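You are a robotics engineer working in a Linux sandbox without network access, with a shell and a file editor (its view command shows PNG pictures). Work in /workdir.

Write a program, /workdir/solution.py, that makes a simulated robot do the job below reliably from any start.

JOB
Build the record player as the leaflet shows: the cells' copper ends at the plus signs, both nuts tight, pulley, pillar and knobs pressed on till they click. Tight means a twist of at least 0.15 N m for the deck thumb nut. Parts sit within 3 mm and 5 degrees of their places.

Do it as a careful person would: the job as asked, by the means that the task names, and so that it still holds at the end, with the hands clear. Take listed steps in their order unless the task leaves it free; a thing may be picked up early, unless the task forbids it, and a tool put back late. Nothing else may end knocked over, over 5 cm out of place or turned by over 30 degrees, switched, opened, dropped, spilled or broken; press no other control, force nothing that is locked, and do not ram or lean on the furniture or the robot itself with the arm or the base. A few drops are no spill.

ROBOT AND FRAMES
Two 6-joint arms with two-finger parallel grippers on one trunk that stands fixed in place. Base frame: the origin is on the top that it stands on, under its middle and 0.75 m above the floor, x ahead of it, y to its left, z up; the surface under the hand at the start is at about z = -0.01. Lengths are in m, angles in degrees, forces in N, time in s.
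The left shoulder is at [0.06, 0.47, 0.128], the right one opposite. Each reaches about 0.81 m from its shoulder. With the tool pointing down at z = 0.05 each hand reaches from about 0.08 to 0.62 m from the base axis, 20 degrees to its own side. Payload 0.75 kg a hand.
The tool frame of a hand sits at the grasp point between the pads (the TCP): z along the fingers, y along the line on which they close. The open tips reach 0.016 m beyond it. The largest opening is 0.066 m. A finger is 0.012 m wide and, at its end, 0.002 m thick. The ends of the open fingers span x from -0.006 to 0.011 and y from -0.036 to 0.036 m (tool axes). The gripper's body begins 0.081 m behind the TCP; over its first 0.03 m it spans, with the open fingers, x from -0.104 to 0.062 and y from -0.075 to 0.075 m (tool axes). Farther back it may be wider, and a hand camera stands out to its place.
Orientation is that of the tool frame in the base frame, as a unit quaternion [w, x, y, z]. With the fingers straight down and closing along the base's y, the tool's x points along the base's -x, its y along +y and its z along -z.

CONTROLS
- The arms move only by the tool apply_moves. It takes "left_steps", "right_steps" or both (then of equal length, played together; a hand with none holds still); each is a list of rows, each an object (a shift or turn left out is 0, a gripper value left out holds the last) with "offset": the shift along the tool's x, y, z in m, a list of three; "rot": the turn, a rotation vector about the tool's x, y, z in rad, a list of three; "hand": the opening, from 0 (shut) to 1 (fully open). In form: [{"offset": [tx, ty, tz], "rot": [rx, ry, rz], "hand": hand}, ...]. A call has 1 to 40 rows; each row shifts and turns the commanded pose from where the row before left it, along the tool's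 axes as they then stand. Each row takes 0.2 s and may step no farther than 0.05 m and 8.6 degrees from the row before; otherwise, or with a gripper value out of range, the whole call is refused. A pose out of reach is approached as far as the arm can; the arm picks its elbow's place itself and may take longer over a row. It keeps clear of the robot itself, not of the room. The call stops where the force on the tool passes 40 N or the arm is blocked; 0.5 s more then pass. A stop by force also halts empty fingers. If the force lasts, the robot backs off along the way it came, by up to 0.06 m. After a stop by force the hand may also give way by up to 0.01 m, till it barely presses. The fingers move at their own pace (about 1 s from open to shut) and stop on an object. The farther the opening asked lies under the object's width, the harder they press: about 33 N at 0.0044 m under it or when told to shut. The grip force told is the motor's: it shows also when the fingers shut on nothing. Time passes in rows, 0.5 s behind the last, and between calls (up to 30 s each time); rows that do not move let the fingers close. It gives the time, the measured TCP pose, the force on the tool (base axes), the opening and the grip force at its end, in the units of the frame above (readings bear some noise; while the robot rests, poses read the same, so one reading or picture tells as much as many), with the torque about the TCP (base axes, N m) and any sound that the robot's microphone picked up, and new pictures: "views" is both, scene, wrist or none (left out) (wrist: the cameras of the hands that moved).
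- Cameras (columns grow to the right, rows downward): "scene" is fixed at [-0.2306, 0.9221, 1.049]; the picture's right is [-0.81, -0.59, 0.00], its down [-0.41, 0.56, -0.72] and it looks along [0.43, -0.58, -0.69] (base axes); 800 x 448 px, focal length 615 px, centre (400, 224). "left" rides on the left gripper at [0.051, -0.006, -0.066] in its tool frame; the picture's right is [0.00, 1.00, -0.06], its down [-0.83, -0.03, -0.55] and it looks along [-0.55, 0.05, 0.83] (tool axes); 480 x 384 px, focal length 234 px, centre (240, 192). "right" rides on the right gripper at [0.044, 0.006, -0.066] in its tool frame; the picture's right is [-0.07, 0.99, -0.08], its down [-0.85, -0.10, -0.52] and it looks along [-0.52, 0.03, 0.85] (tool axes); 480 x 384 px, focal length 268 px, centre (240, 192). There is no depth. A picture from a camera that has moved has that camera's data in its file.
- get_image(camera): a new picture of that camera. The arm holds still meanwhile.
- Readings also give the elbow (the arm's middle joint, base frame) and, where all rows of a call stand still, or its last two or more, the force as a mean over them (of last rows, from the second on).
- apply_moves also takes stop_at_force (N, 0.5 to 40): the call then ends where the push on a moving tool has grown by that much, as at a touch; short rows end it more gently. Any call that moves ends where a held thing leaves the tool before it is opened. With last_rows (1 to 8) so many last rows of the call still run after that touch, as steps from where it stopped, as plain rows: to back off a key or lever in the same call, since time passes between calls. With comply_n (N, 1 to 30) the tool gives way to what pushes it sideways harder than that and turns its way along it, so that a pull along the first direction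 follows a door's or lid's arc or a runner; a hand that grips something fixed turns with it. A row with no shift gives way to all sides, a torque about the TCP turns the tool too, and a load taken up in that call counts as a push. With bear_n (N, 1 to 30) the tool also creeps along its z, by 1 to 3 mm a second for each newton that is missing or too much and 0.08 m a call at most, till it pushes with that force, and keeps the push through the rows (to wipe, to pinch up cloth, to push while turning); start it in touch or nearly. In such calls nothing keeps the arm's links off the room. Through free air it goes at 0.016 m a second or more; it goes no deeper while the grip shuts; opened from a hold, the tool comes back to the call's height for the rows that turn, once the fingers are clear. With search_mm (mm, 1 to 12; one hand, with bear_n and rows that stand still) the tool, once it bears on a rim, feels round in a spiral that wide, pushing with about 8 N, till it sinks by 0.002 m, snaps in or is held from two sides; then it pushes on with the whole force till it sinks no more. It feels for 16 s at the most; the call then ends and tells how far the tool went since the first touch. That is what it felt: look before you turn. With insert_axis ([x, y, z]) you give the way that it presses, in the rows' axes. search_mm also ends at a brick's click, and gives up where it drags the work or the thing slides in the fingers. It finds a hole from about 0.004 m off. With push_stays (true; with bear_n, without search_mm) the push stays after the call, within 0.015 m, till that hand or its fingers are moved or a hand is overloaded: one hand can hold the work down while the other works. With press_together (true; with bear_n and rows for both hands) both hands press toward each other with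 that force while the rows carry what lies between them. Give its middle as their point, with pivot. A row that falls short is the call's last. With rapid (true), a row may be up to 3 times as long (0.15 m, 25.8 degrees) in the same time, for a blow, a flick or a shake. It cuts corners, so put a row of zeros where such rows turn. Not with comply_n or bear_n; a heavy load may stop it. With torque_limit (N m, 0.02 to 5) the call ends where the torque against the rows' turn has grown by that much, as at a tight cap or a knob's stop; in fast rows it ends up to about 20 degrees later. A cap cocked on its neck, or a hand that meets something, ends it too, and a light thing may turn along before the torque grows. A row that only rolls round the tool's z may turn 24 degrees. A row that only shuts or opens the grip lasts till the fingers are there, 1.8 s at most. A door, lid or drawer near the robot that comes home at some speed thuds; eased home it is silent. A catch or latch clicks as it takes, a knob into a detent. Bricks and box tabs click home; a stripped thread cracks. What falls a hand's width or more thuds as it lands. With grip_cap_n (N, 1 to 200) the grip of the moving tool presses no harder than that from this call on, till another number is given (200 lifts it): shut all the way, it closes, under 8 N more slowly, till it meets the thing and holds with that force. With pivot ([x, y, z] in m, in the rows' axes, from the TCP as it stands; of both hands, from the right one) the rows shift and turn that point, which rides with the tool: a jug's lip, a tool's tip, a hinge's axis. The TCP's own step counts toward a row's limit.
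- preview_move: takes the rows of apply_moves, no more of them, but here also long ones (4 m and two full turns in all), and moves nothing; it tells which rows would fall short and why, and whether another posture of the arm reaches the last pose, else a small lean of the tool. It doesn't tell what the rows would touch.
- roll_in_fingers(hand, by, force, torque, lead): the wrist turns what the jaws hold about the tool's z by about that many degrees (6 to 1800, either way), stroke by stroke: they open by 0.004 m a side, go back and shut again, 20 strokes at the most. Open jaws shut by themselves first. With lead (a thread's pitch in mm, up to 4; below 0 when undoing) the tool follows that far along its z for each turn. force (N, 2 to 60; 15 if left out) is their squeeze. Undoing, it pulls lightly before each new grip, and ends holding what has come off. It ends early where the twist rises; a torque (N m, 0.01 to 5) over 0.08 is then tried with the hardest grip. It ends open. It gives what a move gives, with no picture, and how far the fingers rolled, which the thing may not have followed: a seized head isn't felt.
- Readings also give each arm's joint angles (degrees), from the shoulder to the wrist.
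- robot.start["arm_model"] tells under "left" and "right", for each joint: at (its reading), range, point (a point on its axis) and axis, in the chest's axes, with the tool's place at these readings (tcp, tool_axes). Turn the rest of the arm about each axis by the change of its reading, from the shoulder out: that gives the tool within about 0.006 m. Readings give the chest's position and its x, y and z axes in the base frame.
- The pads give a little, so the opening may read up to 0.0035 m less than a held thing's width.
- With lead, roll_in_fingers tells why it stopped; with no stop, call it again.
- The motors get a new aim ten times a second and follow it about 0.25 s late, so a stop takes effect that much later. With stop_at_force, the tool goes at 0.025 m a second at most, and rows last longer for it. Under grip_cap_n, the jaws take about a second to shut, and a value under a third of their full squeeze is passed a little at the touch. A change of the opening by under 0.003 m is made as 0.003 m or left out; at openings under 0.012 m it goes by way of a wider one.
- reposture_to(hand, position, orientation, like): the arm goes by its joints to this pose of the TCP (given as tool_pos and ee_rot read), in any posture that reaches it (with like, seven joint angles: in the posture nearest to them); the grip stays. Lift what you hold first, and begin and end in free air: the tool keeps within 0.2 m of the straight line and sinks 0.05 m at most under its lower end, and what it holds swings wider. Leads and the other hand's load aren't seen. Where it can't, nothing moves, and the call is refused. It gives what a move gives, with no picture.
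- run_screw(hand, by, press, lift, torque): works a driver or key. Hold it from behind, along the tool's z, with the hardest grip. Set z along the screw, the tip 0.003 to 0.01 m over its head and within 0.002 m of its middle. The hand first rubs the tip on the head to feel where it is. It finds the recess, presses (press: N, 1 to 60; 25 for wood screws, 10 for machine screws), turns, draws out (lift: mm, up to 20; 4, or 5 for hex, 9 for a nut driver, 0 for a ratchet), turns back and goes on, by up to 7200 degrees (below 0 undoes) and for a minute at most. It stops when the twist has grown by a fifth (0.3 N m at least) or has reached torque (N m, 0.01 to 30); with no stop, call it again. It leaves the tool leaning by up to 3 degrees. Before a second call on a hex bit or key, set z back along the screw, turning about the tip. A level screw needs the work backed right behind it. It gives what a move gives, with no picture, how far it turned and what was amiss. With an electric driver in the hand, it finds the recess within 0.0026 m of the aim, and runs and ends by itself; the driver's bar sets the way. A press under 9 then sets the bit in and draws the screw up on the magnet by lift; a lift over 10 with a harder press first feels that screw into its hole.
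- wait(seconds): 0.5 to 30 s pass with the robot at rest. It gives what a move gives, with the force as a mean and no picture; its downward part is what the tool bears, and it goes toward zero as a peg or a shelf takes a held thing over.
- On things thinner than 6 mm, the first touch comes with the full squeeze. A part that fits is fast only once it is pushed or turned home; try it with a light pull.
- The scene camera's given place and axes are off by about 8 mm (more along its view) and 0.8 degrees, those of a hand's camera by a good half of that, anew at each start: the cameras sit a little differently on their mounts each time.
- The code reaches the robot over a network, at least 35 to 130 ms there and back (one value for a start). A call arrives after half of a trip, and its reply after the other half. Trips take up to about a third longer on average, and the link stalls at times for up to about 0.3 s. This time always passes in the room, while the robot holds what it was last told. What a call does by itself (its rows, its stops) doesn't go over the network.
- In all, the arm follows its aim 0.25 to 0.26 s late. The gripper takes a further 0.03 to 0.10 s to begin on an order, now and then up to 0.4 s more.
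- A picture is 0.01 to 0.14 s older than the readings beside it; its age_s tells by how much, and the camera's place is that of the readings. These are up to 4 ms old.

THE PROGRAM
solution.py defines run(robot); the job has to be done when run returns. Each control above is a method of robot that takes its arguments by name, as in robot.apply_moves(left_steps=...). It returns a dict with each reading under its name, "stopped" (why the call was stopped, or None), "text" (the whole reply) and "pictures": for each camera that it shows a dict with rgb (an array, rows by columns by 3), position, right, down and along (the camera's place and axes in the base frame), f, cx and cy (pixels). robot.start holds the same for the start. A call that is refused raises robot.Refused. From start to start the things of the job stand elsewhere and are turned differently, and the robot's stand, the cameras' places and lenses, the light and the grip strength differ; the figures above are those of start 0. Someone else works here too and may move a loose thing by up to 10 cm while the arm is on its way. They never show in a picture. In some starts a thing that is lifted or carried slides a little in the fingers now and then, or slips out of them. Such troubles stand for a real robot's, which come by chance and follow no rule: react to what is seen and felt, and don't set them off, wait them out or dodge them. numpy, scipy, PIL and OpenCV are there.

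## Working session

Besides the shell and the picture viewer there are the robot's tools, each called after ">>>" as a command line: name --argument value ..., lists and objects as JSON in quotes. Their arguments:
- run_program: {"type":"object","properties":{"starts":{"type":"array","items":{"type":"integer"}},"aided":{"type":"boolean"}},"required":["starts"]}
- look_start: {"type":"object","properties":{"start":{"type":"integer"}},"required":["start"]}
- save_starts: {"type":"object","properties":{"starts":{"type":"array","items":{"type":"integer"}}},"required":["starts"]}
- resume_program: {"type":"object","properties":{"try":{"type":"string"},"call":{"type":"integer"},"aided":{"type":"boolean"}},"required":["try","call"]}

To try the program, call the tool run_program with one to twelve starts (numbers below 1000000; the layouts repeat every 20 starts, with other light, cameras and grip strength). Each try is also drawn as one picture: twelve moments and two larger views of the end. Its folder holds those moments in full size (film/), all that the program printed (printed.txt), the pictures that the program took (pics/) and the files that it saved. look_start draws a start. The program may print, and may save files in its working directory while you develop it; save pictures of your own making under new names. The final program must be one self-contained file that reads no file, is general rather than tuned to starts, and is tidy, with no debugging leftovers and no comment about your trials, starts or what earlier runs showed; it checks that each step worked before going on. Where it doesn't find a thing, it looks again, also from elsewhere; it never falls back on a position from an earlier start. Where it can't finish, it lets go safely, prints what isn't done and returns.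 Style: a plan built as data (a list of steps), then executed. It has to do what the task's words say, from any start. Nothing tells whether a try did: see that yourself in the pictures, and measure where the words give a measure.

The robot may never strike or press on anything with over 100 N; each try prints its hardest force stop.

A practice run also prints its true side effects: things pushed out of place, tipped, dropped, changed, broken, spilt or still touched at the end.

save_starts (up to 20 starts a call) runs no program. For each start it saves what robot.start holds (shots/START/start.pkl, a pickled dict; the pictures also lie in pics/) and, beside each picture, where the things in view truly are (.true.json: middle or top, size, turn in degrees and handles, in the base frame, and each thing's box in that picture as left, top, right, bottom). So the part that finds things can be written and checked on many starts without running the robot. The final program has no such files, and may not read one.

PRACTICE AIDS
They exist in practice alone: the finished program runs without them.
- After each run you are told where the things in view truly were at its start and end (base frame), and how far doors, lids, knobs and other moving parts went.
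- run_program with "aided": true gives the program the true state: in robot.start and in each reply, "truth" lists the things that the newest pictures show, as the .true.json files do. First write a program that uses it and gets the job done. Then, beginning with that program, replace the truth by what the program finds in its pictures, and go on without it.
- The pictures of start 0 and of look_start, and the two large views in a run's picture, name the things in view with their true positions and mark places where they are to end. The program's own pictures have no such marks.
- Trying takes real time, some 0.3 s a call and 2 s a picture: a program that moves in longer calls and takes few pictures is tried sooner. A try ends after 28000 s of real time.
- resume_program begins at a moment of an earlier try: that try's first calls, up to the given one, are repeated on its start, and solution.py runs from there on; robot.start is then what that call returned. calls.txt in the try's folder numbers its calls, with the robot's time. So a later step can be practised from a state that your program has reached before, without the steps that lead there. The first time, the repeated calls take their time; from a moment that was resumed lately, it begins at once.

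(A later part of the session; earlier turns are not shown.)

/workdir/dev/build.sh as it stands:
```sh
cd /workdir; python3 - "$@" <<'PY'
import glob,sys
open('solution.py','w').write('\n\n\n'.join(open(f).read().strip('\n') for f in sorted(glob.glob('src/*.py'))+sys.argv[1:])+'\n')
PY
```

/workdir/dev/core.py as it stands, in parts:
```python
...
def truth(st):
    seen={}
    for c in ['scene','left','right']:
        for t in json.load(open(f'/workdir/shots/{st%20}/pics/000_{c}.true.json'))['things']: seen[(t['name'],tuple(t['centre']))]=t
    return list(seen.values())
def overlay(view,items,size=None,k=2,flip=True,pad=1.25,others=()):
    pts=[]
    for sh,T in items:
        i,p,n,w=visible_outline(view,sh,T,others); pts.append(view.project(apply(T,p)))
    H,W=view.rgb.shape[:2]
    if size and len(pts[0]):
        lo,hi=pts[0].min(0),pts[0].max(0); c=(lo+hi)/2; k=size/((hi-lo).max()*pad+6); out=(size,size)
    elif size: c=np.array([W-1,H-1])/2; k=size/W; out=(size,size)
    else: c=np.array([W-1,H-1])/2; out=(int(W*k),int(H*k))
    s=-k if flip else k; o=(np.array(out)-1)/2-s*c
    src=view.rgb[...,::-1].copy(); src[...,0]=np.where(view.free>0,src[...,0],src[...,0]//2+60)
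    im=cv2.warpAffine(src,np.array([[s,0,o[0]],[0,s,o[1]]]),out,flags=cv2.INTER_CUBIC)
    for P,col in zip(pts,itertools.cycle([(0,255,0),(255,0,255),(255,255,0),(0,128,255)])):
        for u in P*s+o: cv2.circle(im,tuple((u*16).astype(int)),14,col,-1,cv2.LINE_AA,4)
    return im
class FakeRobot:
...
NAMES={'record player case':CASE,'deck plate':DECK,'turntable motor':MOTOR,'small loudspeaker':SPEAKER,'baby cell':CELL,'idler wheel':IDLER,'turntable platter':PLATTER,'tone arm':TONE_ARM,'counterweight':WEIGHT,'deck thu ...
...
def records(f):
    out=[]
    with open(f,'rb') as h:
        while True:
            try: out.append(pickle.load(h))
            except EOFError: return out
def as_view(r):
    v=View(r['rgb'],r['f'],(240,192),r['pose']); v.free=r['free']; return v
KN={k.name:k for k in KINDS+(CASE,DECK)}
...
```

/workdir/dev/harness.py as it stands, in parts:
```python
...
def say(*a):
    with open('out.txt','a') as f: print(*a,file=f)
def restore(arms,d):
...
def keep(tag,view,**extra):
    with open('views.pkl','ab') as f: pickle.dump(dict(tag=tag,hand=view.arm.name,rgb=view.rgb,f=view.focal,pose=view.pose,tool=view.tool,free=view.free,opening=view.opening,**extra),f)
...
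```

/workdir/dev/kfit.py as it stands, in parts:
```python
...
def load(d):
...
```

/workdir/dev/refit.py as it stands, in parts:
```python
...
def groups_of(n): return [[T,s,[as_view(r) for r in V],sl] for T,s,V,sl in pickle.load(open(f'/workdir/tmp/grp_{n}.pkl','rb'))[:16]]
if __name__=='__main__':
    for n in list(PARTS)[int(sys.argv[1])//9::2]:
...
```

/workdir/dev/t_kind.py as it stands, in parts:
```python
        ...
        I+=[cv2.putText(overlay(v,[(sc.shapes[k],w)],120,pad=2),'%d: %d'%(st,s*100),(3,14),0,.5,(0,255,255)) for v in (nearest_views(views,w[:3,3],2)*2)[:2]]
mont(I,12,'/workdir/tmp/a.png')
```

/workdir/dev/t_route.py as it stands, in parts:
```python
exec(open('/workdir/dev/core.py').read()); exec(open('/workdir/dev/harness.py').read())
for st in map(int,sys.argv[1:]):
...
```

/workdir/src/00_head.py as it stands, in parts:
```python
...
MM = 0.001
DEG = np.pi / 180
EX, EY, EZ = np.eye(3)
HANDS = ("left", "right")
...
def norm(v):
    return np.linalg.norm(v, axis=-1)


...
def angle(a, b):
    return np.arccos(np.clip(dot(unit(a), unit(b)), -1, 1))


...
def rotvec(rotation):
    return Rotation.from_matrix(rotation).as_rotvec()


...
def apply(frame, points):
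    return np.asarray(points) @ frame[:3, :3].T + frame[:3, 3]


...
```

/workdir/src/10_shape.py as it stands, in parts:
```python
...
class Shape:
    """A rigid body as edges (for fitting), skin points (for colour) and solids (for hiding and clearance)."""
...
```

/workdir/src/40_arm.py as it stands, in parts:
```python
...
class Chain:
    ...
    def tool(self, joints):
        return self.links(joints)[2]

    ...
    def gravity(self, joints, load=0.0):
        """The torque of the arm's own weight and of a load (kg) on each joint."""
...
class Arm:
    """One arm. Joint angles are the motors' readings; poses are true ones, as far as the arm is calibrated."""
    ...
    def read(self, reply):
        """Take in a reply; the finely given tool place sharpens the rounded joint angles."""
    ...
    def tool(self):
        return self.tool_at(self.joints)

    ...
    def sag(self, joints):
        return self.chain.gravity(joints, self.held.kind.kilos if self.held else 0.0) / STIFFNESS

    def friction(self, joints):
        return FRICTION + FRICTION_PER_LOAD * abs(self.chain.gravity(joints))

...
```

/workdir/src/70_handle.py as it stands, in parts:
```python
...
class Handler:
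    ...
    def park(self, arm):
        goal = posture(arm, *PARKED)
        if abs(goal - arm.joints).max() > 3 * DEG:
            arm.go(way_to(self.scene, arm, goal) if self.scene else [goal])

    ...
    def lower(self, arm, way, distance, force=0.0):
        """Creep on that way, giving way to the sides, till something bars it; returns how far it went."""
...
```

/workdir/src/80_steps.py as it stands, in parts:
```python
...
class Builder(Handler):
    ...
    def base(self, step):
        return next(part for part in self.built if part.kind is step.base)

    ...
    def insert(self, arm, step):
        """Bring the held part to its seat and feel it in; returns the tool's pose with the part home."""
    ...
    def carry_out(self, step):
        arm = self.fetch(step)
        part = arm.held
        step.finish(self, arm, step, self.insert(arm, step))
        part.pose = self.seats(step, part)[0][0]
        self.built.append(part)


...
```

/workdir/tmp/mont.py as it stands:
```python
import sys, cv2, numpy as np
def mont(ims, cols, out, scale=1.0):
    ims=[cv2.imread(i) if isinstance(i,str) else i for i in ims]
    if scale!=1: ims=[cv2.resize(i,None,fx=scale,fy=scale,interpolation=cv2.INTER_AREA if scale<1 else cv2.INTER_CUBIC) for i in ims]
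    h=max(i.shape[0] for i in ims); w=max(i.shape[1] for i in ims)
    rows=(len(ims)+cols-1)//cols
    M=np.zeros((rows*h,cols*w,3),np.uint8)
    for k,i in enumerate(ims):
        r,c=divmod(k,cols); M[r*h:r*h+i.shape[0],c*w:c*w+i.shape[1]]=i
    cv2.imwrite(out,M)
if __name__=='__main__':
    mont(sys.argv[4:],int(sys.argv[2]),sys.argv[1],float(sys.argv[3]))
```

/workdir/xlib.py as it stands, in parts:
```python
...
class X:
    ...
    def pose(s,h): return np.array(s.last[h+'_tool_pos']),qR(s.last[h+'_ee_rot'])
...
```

```bash
cd /workdir && cat > dev/log.py <<'E'
CTX=dict(ref=None,tag='',n=0,t=0,b=None)
def mm(v): return '['+' '.join('%.1f'%x for x in np.ravel(v)/MM)+']'
def nn(v): return '['+' '.join('%.1f'%x for x in np.ravel(v))+']'
class Tap:
    def __init__(s,r): s.r=r; s.start=r.start; s.Refused=r.Refused
    def __getattr__(s,k):
        def f(**a):
            CTX['n']+=1; rep=getattr(s.r,k)(**a); CTX['t']=rep.get('t',CTX['t'])
            if rep.get('truth'): CTX['truth']=rep['truth']
            if k!='get_image':
                odd=[l for l in rep['text'].splitlines() if not l.startswith(('left_','right_','chest','t:','truth','{','Moved','Done','moved'))and l.strip()]
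                for l in odd:
                    key=''.join(c for c in l if not c.isdigit())
                    if 'sound' in l.lower() or 'click' in l or rep['stopped'] or key not in CTX: say('   TEXT',l[:200]); CTX[key]=1
            return rep
        return f
def wrapm(cls,name,after=None,before=None):
    old=getattr(cls,name)
    def f(*a,**k):
        s=before(*a,**k) if before else None
        r=old(*a,**k)
        if after: after(s,r,*a,**k)
        return r
    setattr(cls,name,f)
def _pic(s,v,arm):
    b=CTX['b']; CTX['pic']=CTX.get('pic',-1)+1
    keep(CTX['tag'],v,joints=v.joints,held=arm.held and arm.held.kind.name,grip=arm.grip,truth=CTX.get('truth'),unit=b.scene and b.scene.unit,parts=b.scene and [(p.kind.name,p.pose) for p in b.scene.parts])
wrapm(Arm,'picture',_pic)
def _creep(s,r,arm,tool,force=np.zeros(3),**k):
    ref=CTX['ref'] if CTX['ref'] is not None else tool
    say('      creep',mm(tool[:3,3]-ref[:3,3]),'%.0fN'%norm(force),'->',mm(arm.tool[:3,3]-ref[:3,3]),nn(arm.force),'w%.1f'%(arm.opening/MM))
wrapm(Arm,'creep',_creep)
def _b(self,arm,mouth,*a): CTX['ref']=mouth; say('  feel_in at',mm(arm.tool[:3,3]-mouth[:3,3]),'lean %.0f'%(angle(mouth[:3,2],-EZ)/DEG),'toolx',nn(mouth[:2,0]))
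wrapm(Builder,'feel_in',lambda s,r,self,arm,mouth,*a:say('  IN at',mm(arm.tool[:3,3]-mouth[:3,3])),_b)
wrapm(Handler,'inspect',lambda s,r,self,part:say('  inspect',part.kind.name,'moved',mm(part.middle-s),'tilt %.0f'%(angle(part.pose[:3,2],EZ)/DEG),'pic',CTX['pic']),lambda self,part:part.middle)
wrapm(Handler,'pick',lambda s,r,self,arm,part,hold,grip:say('  picked',arm.name,'refit',mm(part.middle-s),'off',mm((arm.grip@grip)[:3,3]),'w %.1f/%.1f %.0fN'%(arm.opening/MM,hold.width*self.scene.unit/MM,arm.squeeze),'pic',CTX['pic']),lambda self,arm,part,*a:part.middle)
wrapm(Handler,'check_grip',lambda s,r,self,arm,view:say('  grip moved',mm(apply(arm.grip,np.multiply(arm.hold.middle,self.scene.unit))-apply(s,np.multiply(arm.hold.middle,self.scene.unit))),nn(rotvec(arm.grip[:3,:3]@s[:3,:3].T)/DEG),'pic',CTX['pic']),lambda self,arm,view:arm.grip)
def _seat(self,step): return apply(self.base(step).pose,np.multiply(step.seat,self.scene.unit))
wrapm(Builder,'sight_base',lambda s,r,self,arm,step,view:say('  base moved',mm(_seat(self,step)-s)),lambda self,arm,step,view:_seat(self,step))
def which_start(robot):
    return next(n for n in range(20) if np.allclose(pickle.load(open(f'/workdir/shots/{n}/start.pkl','rb'))['left_tool_pos'],robot.start['left_tool_pos'],atol=3e-4))
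E
cat > body.py <<'E'
def run(robot):
    b=CTX['b']=Builder(Tap(robot)); st=which_start(robot)
    sc=b.scene=restore(b.arms,pickle.load(open(f'/workdir/tmp/scene{st}.pkl','rb'))); b.built=[sc.case]
    for step in PLAN[:6] if st in(4,14) else PLAN[1:2]+PLAN[4:5]+PLAN[7:10]+PLAN[11:]:
        say('STEP',step.what,'call',CTX['n'],'t',CTX['t']); CTX['tag']=step.what; CTX['ref']=None
        for k in range(2):
            try: b.carry_out(step); break
            except Trouble as e:
                say('TROUBLE',e)
                if any(a.held for a in b.arms): return
    for a in b.arms: b.park(a)
E
bash dev/build.sh dev/harness.py dev/log.py body.py
```

```text
(no output)
```

>>> run_program --starts '[4,14,9,12]' --aided true

```text
start 4: the program ran to its end; ended at 304 s after 262 calls; force stops 0; side effects: player cell2 is still touched; picture: runs/011_start4/film.png
truly, at the start (base frame, m): record player case middle [0.426, 0.004, 0.039], turned -94.0 degrees; turntable motor middle [0.236, -0.163, 0.034], turned -91.0 degrees; small loudspeaker middle [0.169, -0.372, 0.011], turned -69.0 degrees; baby cell middle [0.248, 0.12, 0.021], turned 89.0 degrees; baby cell middle [0.248, 0.04, 0.021], turned 89.0 degrees; deck plate middle [0.372, 0.315, 0.033], turned 4.0 degrees; idler wheel middle [0.316, -0.216, 0.014], turned -91.0 degrees; turntable platter middle [0.438, -0.259, 0.021], turned -41.0 degrees; tone arm middle [0.175, 0.105, 0.006], turned 4.0 degrees; counterweight middle [0.233, -0.054, 0.017], turned -91.0 degrees; deck thumb nut middle [0.347, -0.348, 0.015], turned 84.0 degrees; deck thumb nut middle [0.424, -0.426, 0.003], turned -49.0 degrees; motor pulley middle [0.312, -0.155, 0.015], turned -91.0 degrees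; tone arm pillar middle [0.316, -0.282, 0.031], turned 18.0 degrees; push-on control cap middle [0.238, -0.312, 0.017], turned 75.0 degrees; push-on control cap middle [0.468, -0.432, 0.005], turned 179.0 degrees
truly, at the end (base frame, m): record player case middle [0.426, 0.004, 0.039], turned -94.0 degrees; turntable motor middle [0.485, -0.058, 0.044], turned -125.0 degrees; small loudspeaker middle [0.169, -0.372, 0.011], turned -69.0 degrees; baby cell middle [0.249, 0.12, 0.021], turned 89.0 degrees; baby cell middle [0.465, 0.056, 0.044], turned -93.0 degrees; deck plate middle [0.372, 0.315, 0.033], turned 4.0 degrees; idler wheel middle [0.317, -0.216, 0.014], turned -91.0 degrees; turntable platter middle [0.438, -0.26, 0.021], turned -41.0 degrees; tone arm middle [0.175, 0.105, 0.006], turned 4.0 degrees; counterweight middle [0.233, -0.054, 0.017], turned -91.0 degrees; deck thumb nut middle [0.347, -0.348, 0.015], turned 84.0 degrees; deck thumb nut middle [0.424, -0.426, 0.003], turned -49.0 degrees; motor pulley middle [0.312, -0.155, 0.015], turned -91.0 degrees; tone arm pillar middle [0.316, -0.282, 0.031], turned 18.0 degrees; push-on control cap middle [0.238, -0.312, 0.017], turned 75.0 degrees; push-on control cap middle [0.468, -0.432, 0.005], turned 179.0 degrees

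start 14: the program ran to its end; ended at 354 s after 277 calls; force stops 0; side effects: player cell2 is still touched; picture: runs/011_start14/film.png
truly, at the start (base frame, m): record player case middle [0.327, 0.038, 0.036], turned -104.0 degrees; turntable motor middle [0.098, -0.107, 0.032], turned -104.0 degrees; small loudspeaker middle [0.088, -0.19, 0.019], turned 40.0 degrees; baby cell middle [0.047, 0.19, 0.006], turned 63.0 degrees; baby cell middle [0.16, 0.096, 0.018], turned 76.0 degrees; deck plate middle [0.36, 0.309, 0.03], turned 176.0 degrees; idler wheel middle [0.166, -0.181, 0.01], turned -104.0 degrees; turntable platter middle [0.271, -0.211, 0.018], turned -14.0 degrees; tone arm middle [0.196, 0.056, 0.014], turned 166.0 degrees; counterweight middle [0.121, 0.005, 0.014], turned -104.0 degrees; deck thumb nut middle [0.171, -0.289, 0.011], turned 32.0 degrees; deck thumb nut middle [0.294, -0.348, 0.011], turned 21.0 degrees; motor pulley middle [0.177, -0.117, 0.011], turned -104.0 degrees; tone arm pillar middle [0.154, -0.223, 0.025], turned -78.0 degrees; push-on control cap middle [0.035, -0.207, 0.013], turned -23.0 degrees; push-on control cap middle [0.2, -0.381, 0.001], turned 103.0 degrees
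truly, at the end (base frame, m): record player case middle [0.327, 0.039, 0.036], turned -104.0 degrees; turntable motor middle [0.069, -0.179, 0.032], turned -108.0 degrees; small loudspeaker middle [0.291, -0.023, 0.029], turned 95.0 degrees; baby cell middle [0.047, 0.19, 0.006], turned 63.0 degrees; baby cell middle [0.374, 0.088, 0.04], turned -104.0 degrees; deck plate middle [0.36, 0.309, 0.03], turned 176.0 degrees; idler wheel middle [0.166, -0.181, 0.01], turned -104.0 degrees; turntable platter middle [0.271, -0.211, 0.018], turned -14.0 degrees; tone arm middle [0.196, 0.056, 0.014], turned 166.0 degrees; counterweight middle [0.121, 0.005, 0.014], turned -104.0 degrees; deck thumb nut middle [0.171, -0.289, 0.011], turned 32.0 degrees; deck thumb nut middle [0.294, -0.348, 0.011], turned 21.0 degrees; motor pulley middle [0.177, -0.117, 0.011], turned -104.0 degrees; tone arm pillar middle [0.154, -0.223, 0.025], turned -78.0 degrees; push-on control cap middle [0.035, -0.207, 0.013], turned -23.0 degrees; push-on control cap middle [0.2, -0.381, 0.001], turned 103.0 degrees

start 9: the program crashed; ended at 62 s after 34 calls; force stops 0; side effects: none; picture: runs/011_start9/film.png
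truly, at the start (base frame, m): record player case middle [0.37, -0.013, 0.04], turned -105.0 degrees; turntable motor middle [0.153, -0.147, 0.035], turned -103.0 degrees; small loudspeaker middle [0.033, -0.327, 0.012], turned -42.0 degrees; baby cell middle [0.194, 0.133, 0.022], turned -78.0 degrees; baby cell middle [0.108, 0.073, 0.011], turned 109.0 degrees; deck plate middle [0.392, 0.294, 0.034], turned 165.0 degrees; idler wheel middle [0.219, -0.216, 0.015], turned -103.0 degrees; turntable platter middle [0.333, -0.243, 0.022], turned -109.0 degrees; tone arm middle [0.244, 0.012, 0.019], turned 167.0 degrees; counterweight middle [0.201, 0.021, 0.019], turned 36.0 degrees; deck thumb nut middle [0.226, -0.382, 0.016], turned 179.0 degrees; deck thumb nut middle [0.357, -0.38, 0.016], turned 0.0 degrees; motor pulley middle [0.229, -0.155, 0.016], turned -103.0 degrees; tone arm pillar middle [0.204, -0.281, 0.032], turned -103.0 degrees; push-on control cap middle [0.169, -0.395, 0.006], turned -24.0 degrees; push-on control cap middle [0.368, -0.441, 0.006], turned -114.0 degrees
truly, at the end (base frame, m): record player case middle [0.37, -0.013, 0.04], turned -105.0 degrees; turntable motor middle [0.415, -0.086, 0.045], turned -147.0 degrees; small loudspeaker middle [0.033, -0.327, 0.012], turned -42.0 degrees; baby cell middle [0.192, 0.132, 0.023], turned -78.0 degrees; baby cell middle [0.108, 0.073, 0.011], turned 109.0 degrees; deck plate middle [0.392, 0.294, 0.034], turned 165.0 degrees; idler wheel middle [0.219, -0.216, 0.015], turned -103.0 degrees; turntable platter middle [0.333, -0.243, 0.022], turned -109.0 degrees; tone arm middle [0.244, 0.012, 0.019], turned 167.0 degrees; counterweight middle [0.198, 0.019, 0.018], turned 36.0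 degrees; deck thumb nut middle [0.226, -0.382, 0.016], turned 179.0 degrees; deck thumb nut middle [0.357, -0.38, 0.016], turned 0.0 degrees; motor pulley middle [0.229, -0.155, 0.016], turned -103.0 degrees; tone arm pillar middle [0.204, -0.281, 0.032], turned -103.0 degrees; push-on control cap middle [0.169, -0.395, 0.006], turned -24.0 degrees; push-on control cap middle [0.368, -0.441, 0.006], turned -114.0 degrees
Traceback (most recent call last):
  File "solution.py", line 1890, in run
    try: b.carry_out(step); break
         ~~~~~~~~~~~^^^^^^
  File "solution.py", line 1787, in carry_out
    arm = self.fetch(step)
  File "solution.py", line 1703, in fetch
    self.inspect(part)
    ~~~~~~~~~~~~^^^^^^
  File "solution.py", line 1861, in f
    r=old(*a,**k)
  File "solution.py", line 1566, in inspect
    mark = apply(part.pose, np.multiply(kind.mark[:3], scene.unit))
                                        ~~~~~~~~~^^^^
TypeError: 'NoneType' object is not subscriptable

start 12: the program crashed; ended at 60 s after 33 calls; force stops 0; side effects: none; picture: runs/011_start12/film.png
truly, at the start (base frame, m): record player case middle [0.416, 0.002, 0.037], turned -92.0 degrees; turntable motor middle [0.232, -0.179, 0.032], turned -92.0 degrees; small loudspeaker middle [0.196, -0.301, 0.02], turned -113.0 degrees; baby cell middle [0.166, 0.143, 0.008], turned -85.0 degrees; baby cell middle [0.201, 0.028, 0.019], turned 22.0 degrees; deck plate middle [0.378, 0.287, 0.031], turned -177.0 degrees; idler wheel middle [0.31, -0.234, 0.012], turned -92.0 degrees; turntable platter middle [0.455, -0.248, 0.019], turned -93.0 degrees; tone arm middle [0.291, -0.007, 0.016], turned 178.0 degrees; counterweight middle [0.146, 0.065, 0.004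], turned -36.0 degrees; deck thumb nut middle [0.377, -0.381, 0.013], turned -67.0 degrees; deck thumb nut middle [0.425, -0.433, 0.002], turned -91.0 degrees; tone arm pillar middle [0.282, -0.291, 0.026], turned -160.0 degrees; push-on control cap middle [0.263, -0.418, 0.006], turned -18.0 degrees; push-on control cap middle [0.331, -0.417, 0.003], turned 65.0 degrees; grey project board middle [0.362, 0.004, 0.007], turned -92.0 degrees
truly, at the end (base frame, m): record player case middle [0.416, 0.002, 0.037], turned -92.0 degrees; turntable motor middle [0.476, -0.059, 0.042], turned -105.0 degrees; small loudspeaker middle [0.196, -0.301, 0.02], turned -113.0 degrees; deck plate middle [0.378, 0.287, 0.031], turned -177.0 degrees; idler wheel middle [0.31, -0.234, 0.012], turned -92.0 degrees; turntable platter middle [0.455, -0.248, 0.019], turned -93.0 degrees; counterweight middle [0.146, 0.065, 0.004], turned -36.0 degrees; deck thumb nut middle [0.377, -0.381, 0.013], turned -67.0 degrees; deck thumb nut middle [0.425, -0.433, 0.002], turned -91.0 degrees; tone arm pillar middle [0.282, -0.291, 0.026], turned -160.0 degrees; push-on control cap middle [0.263, -0.418, 0.006], turned -18.0 degrees; push-on control cap middle [0.331, -0.417, 0.003], turned 65.0 degrees; grey project board middle [0.362, 0.004, 0.007], turned -92.0 degrees; record player leaflet middle [0.648, -0.056, 0.129], turned -92.0 degrees
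Traceback (most recent call last):
  File "solution.py", line 1890, in run
    try: b.carry_out(step); break
         ~~~~~~~~~~~^^^^^^
  File "solution.py", line 1787, in carry_out
    arm = self.fetch(step)
  File "solution.py", line 1703, in fetch
    self.inspect(part)
    ~~~~~~~~~~~~^^^^^^
  File "solution.py", line 1861, in f
    r=old(*a,**k)
  File "solution.py", line 1566, in inspect
    mark = apply(part.pose, np.multiply(kind.mark[:3], scene.unit))
                                        ~~~~~~~~~^^^^
TypeError: 'NoneType' object is not subscriptable
```

```bash
cd /workdir; cut -c1-220 runs/011_start9/out.txt | head -50; for s in 4 14 12; do echo == $s; grep -v -e creep -e TEXT runs/011_start$s/out.txt; done; grep -A26 'first cell' runs/011_start4/out.txt | grep creep
```

```text
STEP motor into its ring call 0 t 0
   TEXT left joints allow a turn about the tool's z of: [170.0, -170.0]
   TEXT right joints allow a turn about the tool's z of: [140.0, -200.0]
  inspect motor moved [-0.1 0.1 -0.5] tilt 0 pic 1
  picked right refit [0.4 0.1 0.2] off [0.5 0.1 0.0] w 27.4/28.5 28N pic 2
  grip moved [-0.6 0.0 0.7] [-0.0 1.2 0.0] pic 3
  base moved [0.3 0.2 0.1]
  grip moved [0.6 -0.0 -1.4] [-0.0 -0.4 0.0] pic 4
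  base moved [-0.0 -0.2 0.0]
  feel_in at [-1.2 0.5 3.7] lean 1 toolx [-1.0 -0.1]
      creep [0.0 0.0 2.0] 0N -> [-1.3 0.5 2.2] [-8.9 -8.4 -0.1] w27.4
      creep [0.0 0.0 2.0] 0N -> [-1.3 0.5 2.2] [-8.7 -8.4 -1.0] w27.4
      creep [0.0 0.0 2.0] 0N -> [-1.3 0.6 2.2] [-8.5 -8.2 -0.8] w27.4
      creep [0.0 0.0 2.0] 0N -> [-1.3 0.6 2.2] [-8.5 -8.2 -0.9] w27.4
      creep [-1.3 0.6 0.2] 0N -> [-0.8 0.5 0.1] [1.6 2.8 2.4] w27.4
      creep [-0.8 0.5 -1.9] 0N -> [-0.8 0.2 -2.1] [-8.1 -7.9 -1.3] w27.4
      creep [-0.8 0.2 -4.1] 0N -> [-0.8 0.2 -5.7] [0.7 1.9 0.0] w27.4
  IN at [-0.8 0.2 -5.7]
      creep [-0.8 0.2 -7.7] 0N -> [-0.6 0.0 -7.5] [3.4 4.6 4.8] w27.0
      creep [-0.6 0.0 -9.5] 0N -> [-0.2 0.3 -7.9] [5.6 6.2 6.9] w27.0
      creep [-0.2 0.3 -9.9] 5N -> [-0.2 0.2 -7.7] [-3.0 -2.1 9.6] w27.0
      creep [-0.2 0.2 -7.7] 0N -> [-0.4 0.1 -8.1] [6.3 6.5 7.1] w27.0
STEP deck over the studs call 29 t 45.4
== 4
STEP speaker into its ring call 0 t 0
TROUBLE the right arm was stopped: out of reach
TROUBLE the right arm was stopped: out of reach
STEP motor into its ring call 5 t 18.1
  inspect motor moved [0.3 0.5 0.1] tilt 0 pic 2
  picked right refit [0.1 0.0 0.2] off [-0.8 0.0 -1.5] w 27.0/28.4 33N pic 3
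  grip moved [-0.5 -0.2 0.7] [-0.2 1.2 0.0] pic 4
  base moved [-0.3 -0.2 -0.1]
  grip moved [0.2 -0.0 -0.5] [0.1 0.3 -0.0] pic 5
  base moved [0.1 0.1 0.0]
  feel_in at [0.3 -2.5 2.3] lean 9 toolx [-0.8 -0.6]
  IN at [-0.4 -0.2 -5.5]
STEP first cell, copper end at the plus sign call 38 t 61.7
  inspect cell moved [-0.3 0.2 0.1] tilt 90 pic 7
  picked left refit [0.6 0.0 0.2] off [-0.7 -0.0 -1.1] w 23.1/24.6 33N pic 8
  grip moved [-0.1 0.3 0.1] [-0.1 -0.3 0.5] pic 9
  base moved [0.4 0.4 0.3]
  grip moved [-0.1 -0.1 0.3] [0.0 0.1 -0.2] pic 10
  base moved [0.1 0.2 -0.1]
  feel_in at [-0.5 1.4 1.6] lean 8 toolx [-0.1 -1.0]
TROUBLE the cell did not find its seat
== 14
STEP speaker into its ring call 0 t 0
  inspect speaker moved [0.2 -0.8 0.9] tilt 0 pic 1
  picked right refit [-0.0 0.4 0.1] off [-0.8 -0.0 -1.2] w 49.8/51.5 26N pic 2
  grip moved [-0.5 0.0 0.8] [0.0 -0.2 0.0] pic 3
  base moved [-0.3 -0.0 0.4]
  grip moved [0.0 0.0 -0.0] [0.0 -0.6 0.0] pic 4
  base moved [0.1 -0.4 -0.1]
  feel_in at [-0.2 2.1 4.1] lean 1 toolx [-0.6 -0.8]
  IN at [-0.1 0.2 -4.7]
STEP motor into its ring call 30 t 52.2
  inspect motor moved [-29.1 -71.1 -0.9] tilt 0 pic 12
TROUBLE the motor has been moved
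  inspect motor moved [0.0 -0.4 0.6] tilt 0 pic 15
TROUBLE the motor has been moved
STEP first cell, copper end at the plus sign call 54 t 111.5
  inspect cell moved [-0.4 0.4 0.1] tilt 90 pic 18
  picked left refit [0.7 0.2 0.5] off [1.0 -0.0 -0.6] w 24.4/25.8 26N pic 19
  grip moved [0.0 0.1 -0.9] [-0.0 -0.4 0.2] pic 20
  base moved [0.3 0.9 -0.3]
  grip moved [0.0 -0.0 -0.0] [0.0 0.0 -0.0] pic 21
  base moved [-0.2 0.1 -0.1]
  feel_in at [0.2 0.4 1.9] lean 0 toolx [-0.3 -1.0]
TROUBLE the cell did not find its seat
== 12
STEP motor into its ring call 0 t 0
  inspect motor moved [-0.5 -0.2 -0.5] tilt 0 pic 1
  picked right refit [0.2 -0.3 0.3] off [0.1 -0.0 -1.1] w 27.0/28.2 33N pic 2
  grip moved [-0.3 -0.1 0.3] [-0.1 1.1 0.0] pic 3
  base moved [0.6 0.3 0.4]
  grip moved [0.2 0.0 -0.7] [0.1 -0.0 -0.0] pic 4
  base moved [-0.5 -0.3 -0.2]
  feel_in at [1.1 -1.0 2.5] lean 9 toolx [-0.9 -0.5]
  IN at [0.1 -0.6 -4.5]
STEP deck over the studs call 28 t 45.4
      creep [-0.0 -0.0 2.0] 0N -> [2.4 -1.1 1.6] [2.3 -2.6 0.9] w23.1
      creep [-0.0 -0.0 2.0] 0N -> [1.2 -0.2 1.5] [-2.8 3.5 -0.2] w23.1
      creep [-0.0 -0.0 2.0] 0N -> [1.2 -0.2 1.4] [6.1 -3.6 -0.2] w23.1
      creep [-0.0 -0.0 2.0] 0N -> [1.2 -0.2 1.4] [7.1 -4.2 1.5] w23.1
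      creep [1.2 -0.2 -0.6] 0N -> [1.4 -0.5 -1.0] [1.5 -1.3 4.2] w23.1
      creep [1.4 -0.5 -3.0] 0N -> [1.7 -0.1 -2.5] [-0.6 0.8 3.3] w23.1
      creep [1.7 -0.1 -4.5] 0N -> [2.5 -0.4 -2.2] [-9.1 7.6 1.1] w23.1
      creep [2.5 -0.4 -4.2] 3N -> [3.0 -0.3 -2.3] [2.2 -1.9 11.9] w23.1
      creep [3.0 -0.3 0.7] 0N -> [3.0 -0.0 -2.3] [2.1 -2.0 -4.0] w23.1
      creep [-0.7 0.3 2.0] 0N -> [-0.7 0.8 0.5] [-1.3 0.3 -4.9] w23.1
      creep [-0.7 0.3 2.0] 0N -> [-0.7 0.9 0.5] [2.2 -2.0 -3.1] w23.1
      creep [-0.7 0.3 2.0] 0N -> [-0.7 0.8 0.5] [-1.4 0.9 -4.3] w23.1
      creep [-0.7 0.3 2.0] 0N -> [-1.0 1.0 0.9] [-1.3 1.4 -4.0] w23.1
      creep [-1.0 1.0 -1.1] 0N -> [-1.2 1.0 -1.9] [-7.8 6.3 1.1] w23.1
      creep [-1.2 1.0 -3.9] 0N -> [-1.2 0.8 -1.9] [6.5 -4.2 8.7] w23.1
      creep [-1.2 0.8 -3.9] 3N -> [-0.9 0.6 -1.9] [1.2 -1.8 9.1] w23.1
      creep [-0.9 0.6 1.1] 0N -> [-2.2 1.0 -0.3] [2.0 -2.2 -3.9] w23.1
      creep [0.8 -0.5 2.0] 0N -> [0.5 1.5 2.5] [-6.6 6.5 0.0] w23.1
      creep [0.8 -0.5 2.0] 0N -> [1.7 1.0 2.7] [-10.1 10.9 -2.0] w23.1
```

```bash
cd /workdir && cat > dev/show.py <<'E'
exec(open('/workdir/dev/core.py').read())
# usage: show.py cols size  run:pic[:kind] ...   (kind: crop on that part; "-" no overlay)
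import functools
@functools.cache
def recs(r): return records(glob.glob(f'/workdir/runs/{r.split("/")[0]}_start{r.split("/")[1]}/views.pkl')[0])
def draw(spec,size):
    r,n,*k=spec.split(':'); R=recs(r)[int(n)]; v=as_view(R); v.rgb=(255*(v.rgb/255)**.7).astype(np.uint8); k=k[0] if k else ''
    items=[(nm,KN[nm].build(Shape(R['unit']/MM)),p) for nm,p in R['parts'] or []]
    if R['held']: items.insert(0,(R['held'],KN[R['held']].build(Shape(R['unit']/MM)),R['tool']@R['grip']))
    items.sort(key=lambda i:(not i[0].startswith(k.strip('-') or '?'),norm(apply(i[2],i[1].middle)-R['tool'][:3,3])))
    it=[i[1:] for i in items]
    if k.strip('-'):
        im=overlay(v,it,size,pad=1.7,dots='-' not in k)
    else: im=overlay(v,it,k=size/384,dots='-' not in k)
    return cv2.putText(im,spec,(3,14),0,.45,(0,255,255))
if __name__=='__main__': mont([draw(s,int(sys.argv[2])) for s in sys.argv[3:]],int(sys.argv[1]),'/workdir/tmp/a.png')
E
sed -i 's/pad=1.25,others=()):/pad=1.25,others=(),dots=True):/; s/for P,col in zip(pts,itertools/for P,col in zip(pts if dots else [],itertools/' dev/core.py
python3 dev/show.py 3 400 011/4:9:- 011/4:10 011/14:20:- 011/14:13:motor 011/9:3:motor 011/14:21:cell; grep -h TEXT runs/011_start4/out.txt | cut -c1-220; for s in 4 14; do grep -A400 'first cell' runs/011_start$s/out.txt | grep ' 3N' | awk '{printf "%s %s %s; ",$7,$8,$9}'; echo; done
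```

```text
   TEXT left joints allow a turn about the tool's z of: [170.0, -170.0]
   TEXT right joints allow a turn about the tool's z of: [160.0, -180.0]
   TEXT right hand out of reach, approached as far as the arm can: row 32 (row 32: the arm would meet the robot's body; short by 0.006 m and 0.0 degrees)
[3.0 -0.3 -2.3]; [-0.9 0.6 -1.9]; [1.5 0.4 -2.5]; [-0.3 0.4 -1.8]; [2.6 -0.3 -2.4]; [1.6 0.4 -2.2]; [1.7 0.2 -2.3]; [0.2 1.0 -1.8]; [3.9 0.4 -2.4]; [3.9 0.3 -2.4]; [0.1 -0.2 -1.9]; [-0.4 0.1 -1.9]; [1.7 1.9 -0.7]; [1.7 1.7 -0.8]; [2.0 -0.9 -2.5]; [-0.3 0.3 -1.9]; [1.3 -0.8 -2.5]; [-0.5 -0.7 -1.8]; [2.2 2.6 -2.2]; [2.2 2.5 -2.2]; [-0.5 4.0 -1.9]; [-1.2 2.5 -1.8]; [1.5 -1.7 -2.3]; [-0.4 -0.8 -1.9]; [2.1 2.8 -2.2]; [-1.4 0.0 -1.9]; [1.7 -1.6 -2.3]; [1.0 -1.4 -2.5]; [1.0 -1.4 -2.3]; 
[0.8 0.2 -2.0]; [0.4 -0.5 -1.7]; [-0.0 0.7 -1.4]; [-0.3 0.0 -1.6]; [-1.3 0.0 -1.7]; [2.0 -0.7 -1.8]; [2.3 -0.4 -2.0]; [2.1 -0.0 -1.9]; [-1.4 1.4 -1.9]; [-0.6 0.1 -1.7]; [-0.6 1.2 -1.6]; [1.1 0.6 -1.8]; [3.4 -0.8 -1.8]; [1.9 -0.3 -2.0]; [-0.8 0.3 -1.6]; [0.3 0.2 -1.7]; [-0.5 1.4 -1.6]; [-3.1 1.9 -1.8]; [-3.1 1.9 -1.8]; [-0.2 0.6 -1.8]; [0.4 0.1 -1.9]; [0.8 1.5 -1.5]; [0.8 1.5 -1.6]; [-1.0 1.5 -1.8]; [1.8 -0.3 -2.2]; [-2.2 1.5 -1.5]; 
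```

View /workdir/tmp/a.png

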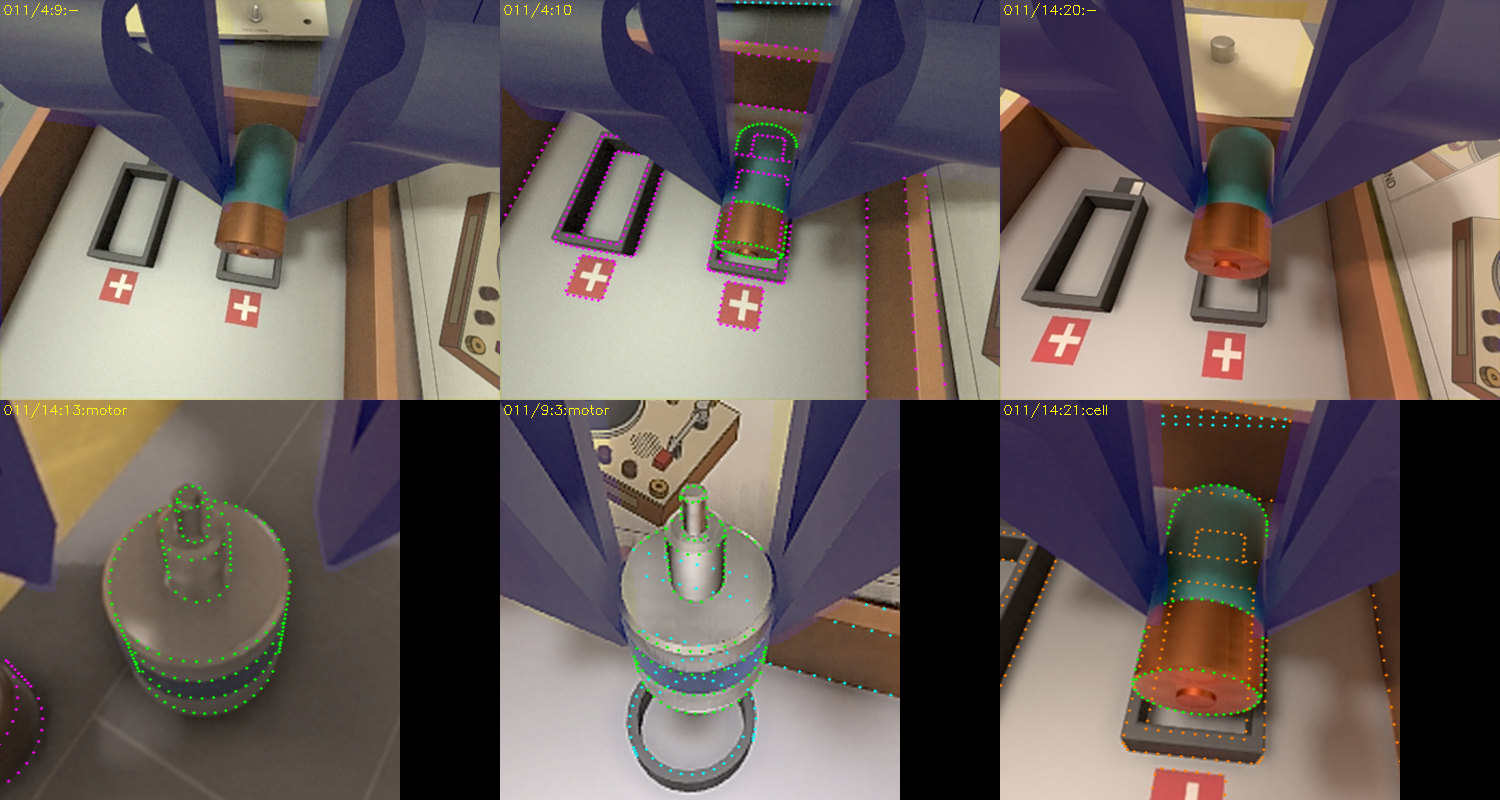

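```bash
cd /workdir && python3 - <<'E'
exec(open('/workdir/dev/core.py').read())
rb=FakeRobot(4); A={h:Arm(rb,h) for h in HANDS}
M=records('runs/011_start4/moves.pkl')
for i in (1,2,3): print(M[i][0],M[i][3][-1]/DEG,M[i][4]/DEG, A['right'].chain.tool(M[i][3][-1])[:3,3])
for m in M[40:72]:
    h,q0,a0,aims,q,F,T,o,sq,k=m
    if not len(aims): continue
    a=A[h]; e=aims[-1]+a.sag(q)-q
    print(len(aims),'dq',' '.join('%5.2f'%x for x in (q-q0)[:5]/DEG),' e',' '.join('%5.2f'%x for x in e[:5]/DEG))
print(q/DEG,a.friction(q)/DEG,a.chain.gravity(q))
E
```

```text
right [ 36.56 -19.72 137.9    0.95  75.31  11.83] [ 36.49 -19.1  138.21   0.98  75.31  12.  ] [ 0.2  -0.36  0.09]
right [   4.95  -17.02  141.69   16.56   78.48 -145.82] [   5.32  -18.97  140.65   16.11   81.29 -144.3 ] [ 0.2  -0.4   0.08]
right [ 46.78 -36.35 147.34  -3.94  69.1  -95.61] [ 46.13 -36.48 146.96  -3.45  70.12 -96.4 ] [ 0.17 -0.37  0.1 ]
33 dq 24.32  9.02 -27.17 -8.69  3.76  e  0.26  0.88 -0.33 -0.26  0.31
7 dq  0.02  1.22  2.89 -0.29 -3.92  e  0.11  0.42  0.82 -0.28 -0.59
4 dq  0.00  0.01  0.93  0.00 -0.78  e -0.16  0.42  0.35 -0.31 -0.42
2 dq  0.00  0.05 -0.02 -0.00 -1.10  e -0.16  0.54 -0.67 -0.31  0.50
2 dq -0.01  0.01 -0.03 -0.00  0.46  e -0.15  0.45 -0.64 -0.31  0.52
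2 dq  0.00 -0.01  0.04 -0.00 -0.05  e -0.15  0.44 -0.68 -0.31  0.57
2 dq  0.00  0.00  0.00  0.00  0.00  e -0.15  0.44 -0.68 -0.31  0.57
2 dq -0.01  0.08  0.32 -0.00 -0.52  e -0.13  0.54  0.41 -0.09 -0.16
2 dq  0.01  0.00  0.27  0.10 -0.33  e -0.13  0.73  0.07 -0.20 -0.14
2 dq  0.03  0.04 -0.12  0.01 -0.09  e  0.35  0.74 -0.51 -0.35 -0.00
2 dq  0.01 -0.07  0.16  0.07 -0.26  e  0.13  0.97  0.73 -0.12 -0.36
2 dq  0.02  0.01 -0.03  0.01  0.07  e  0.11 -0.93 -0.86 -0.07  0.51
2 dq -0.05 -0.14 -0.32 -0.38  1.40  e -0.19 -0.91 -0.62 -0.11  0.12
2 dq  0.01 -0.01  0.01  0.00  0.01  e -0.20 -0.90 -0.63  0.16  0.07
2 dq -0.01  0.00 -0.01 -0.00 -0.01  e -0.19 -0.90 -0.62  0.16  0.07
2 dq -0.00  0.00 -0.09 -0.00  0.21  e -0.19 -0.91 -0.53  0.17 -0.14
2 dq -0.02 -0.01  0.56 -0.01 -0.64  e -0.12  0.63  0.17  0.06 -0.04
2 dq -0.02 -0.10  0.22 -0.00 -0.28  e -0.10  0.81  0.35  0.05 -0.23
2 dq -0.03 -0.02  0.02  0.09 -0.12  e -0.07  0.92  0.86 -0.00 -0.51
2 dq -0.06 -0.07 -0.21  0.01  0.62  e -0.01 -0.86 -0.68  0.00 -0.05
2 dq  0.22  0.00 -0.51  0.01  0.18  e  0.22  1.05 -1.43  0.01  0.53
2 dq  0.02  0.37 -0.75  0.11  0.42  e -0.26  0.69 -0.69 -0.09  0.11
2 dq -0.03  0.14 -0.26 -0.01  0.27  e -0.23  0.55 -0.43 -0.30 -0.20
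2 dq -0.01 -0.05  0.72 -0.00 -0.80  e -0.22  0.53 -0.09 -0.30  0.15
2 dq -0.04 -0.04  0.45 -0.01 -0.53  e -0.10  0.66  0.28 -0.08 -0.15
2 dq  0.00 -0.03  0.07 -0.00 -0.21  e -0.10  0.77  0.21 -0.08 -0.24
2 dq  0.00 -0.19  0.39  0.00 -0.41  e -0.10  1.09  0.50 -0.04 -0.21
2 dq  0.01  0.03 -0.51  0.00  0.87  e -0.12 -0.95 -0.38 -0.03 -0.30
2 dq -0.01  0.30 -1.15 -0.00  0.95  e -0.31  0.39 -0.13 -0.28 -0.17
2 dq -0.08 -0.03  0.95  0.01 -0.84  e -0.23 -0.92 -0.02 -0.29  0.18
2 dq -0.10 -0.01 -0.83  0.10  0.98  e -0.13 -0.91 -0.25 -0.39 -0.31
2 dq  0.02 -0.12  1.00  0.01 -0.99  e -0.17 -0.79 -0.20 -0.40  0.20
[ -42.67   46.57   52.18   -6.49   77.1  -131.2 ] [0.2  0.74 0.52 0.1  0.12 0.33] [ 0.    8.96  3.67  0.   -0.01  0.  ]
```

```bash
cd /workdir && ls runs/011_start14 runs/011_start14/film | head -40 | tr '\n' ' '; tail -5 runs/011_start14/out.txt; tail -4 runs/011_start4/out.txt; python3 - <<'E'
exec(open('/workdir/dev/core.py').read())
for r,n in (('4',10),('14',21),('9',4),('14',4)):
    R=records(f'runs/011_start{r}/views.pkl')[n]; P=dict(R['parts']); T={NAMES.get(t['name']):t for t in sorted(R['truth'],key=lambda t:t['centre'][2])}
    k=KN[R['held']]; c=[t for t in truth(int(r)) if 'case' in t['name']][0]
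    print(r,k.name,'mine',(apply(R['tool']@R['grip'],k.build(Shape(R['unit']/MM)).middle)-P['case'][:3,3])/MM,'true',(np.array(T[k]['centre'])-np.r_[c['centre'][:2],c['foot_top_z'][0]])/MM,T[k]['size'],R['unit'])
im=cv2.imread('runs/011_start14/film.png'); print(im.shape); cv2.imwrite('tmp/a.png',im[-im.shape[0]*2//5:])
E
```

```text
runs/011_start14: calls.txt film film.png moves.pkl out.txt pics printed.txt solution.py views.pkl  runs/011_start14/film: 00_0s.png 01_23s.png 02_48s.png 03_70s.png 04_90s.png 05_115s.png 06_147s.png 07_182s.png 08_214s.png 09_251s.png 10_310s.png 11_354s.png       creep [-2.1 1.8 -1.9] 0N -> [-2.2 1.5 -1.3] [0.3 0.5 2.7] w24.3
      creep [-2.2 1.5 -3.3] 0N -> [-2.3 1.5 -1.4] [-7.0 7.1 0.6] w24.3
      creep [-2.3 1.5 -3.4] 3N -> [-2.2 1.5 -1.5] [-0.6 -0.9 7.8] w24.4
      creep [-2.2 1.5 1.5] 0N -> [-1.8 1.4 2.6] [-2.1 1.9 -4.8] w24.3
TROUBLE the cell did not find its seat
      creep [0.3 -1.6 -3.6] 3N -> [1.0 -1.4 -2.5] [6.7 -6.1 9.6] w23.0
      creep [1.0 -1.4 -4.5] 3N -> [1.0 -1.4 -2.3] [-9.6 7.3 1.8] w23.1
      creep [1.0 -1.4 0.7] 0N -> [1.3 -1.7 2.3] [11.6 -10.9 -0.5] w23.1
TROUBLE the cell did not find its seat
4 cell mine [38.44 55.28 38.  ] true [38. 55. 39.] [0.047, 0.025, 0.025] 0.0009462108804153952
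14 cell mine [49.52 48.67 41.39] true [49. 49. 42.] [0.049, 0.026, 0.026] 0.00099060700828328
9 motor mine [ 45.98 -73.16  47.03] true [ 44. -74.  50.] [0.029, 0.029, 0.05] 0.0009497194895573605
14 speaker mine [-37.67 -61.9   36.07] true [-37. -62.  36.] [0.051, 0.051, 0.028] 0.00099060700828328
(1000, 1280, 3)
```

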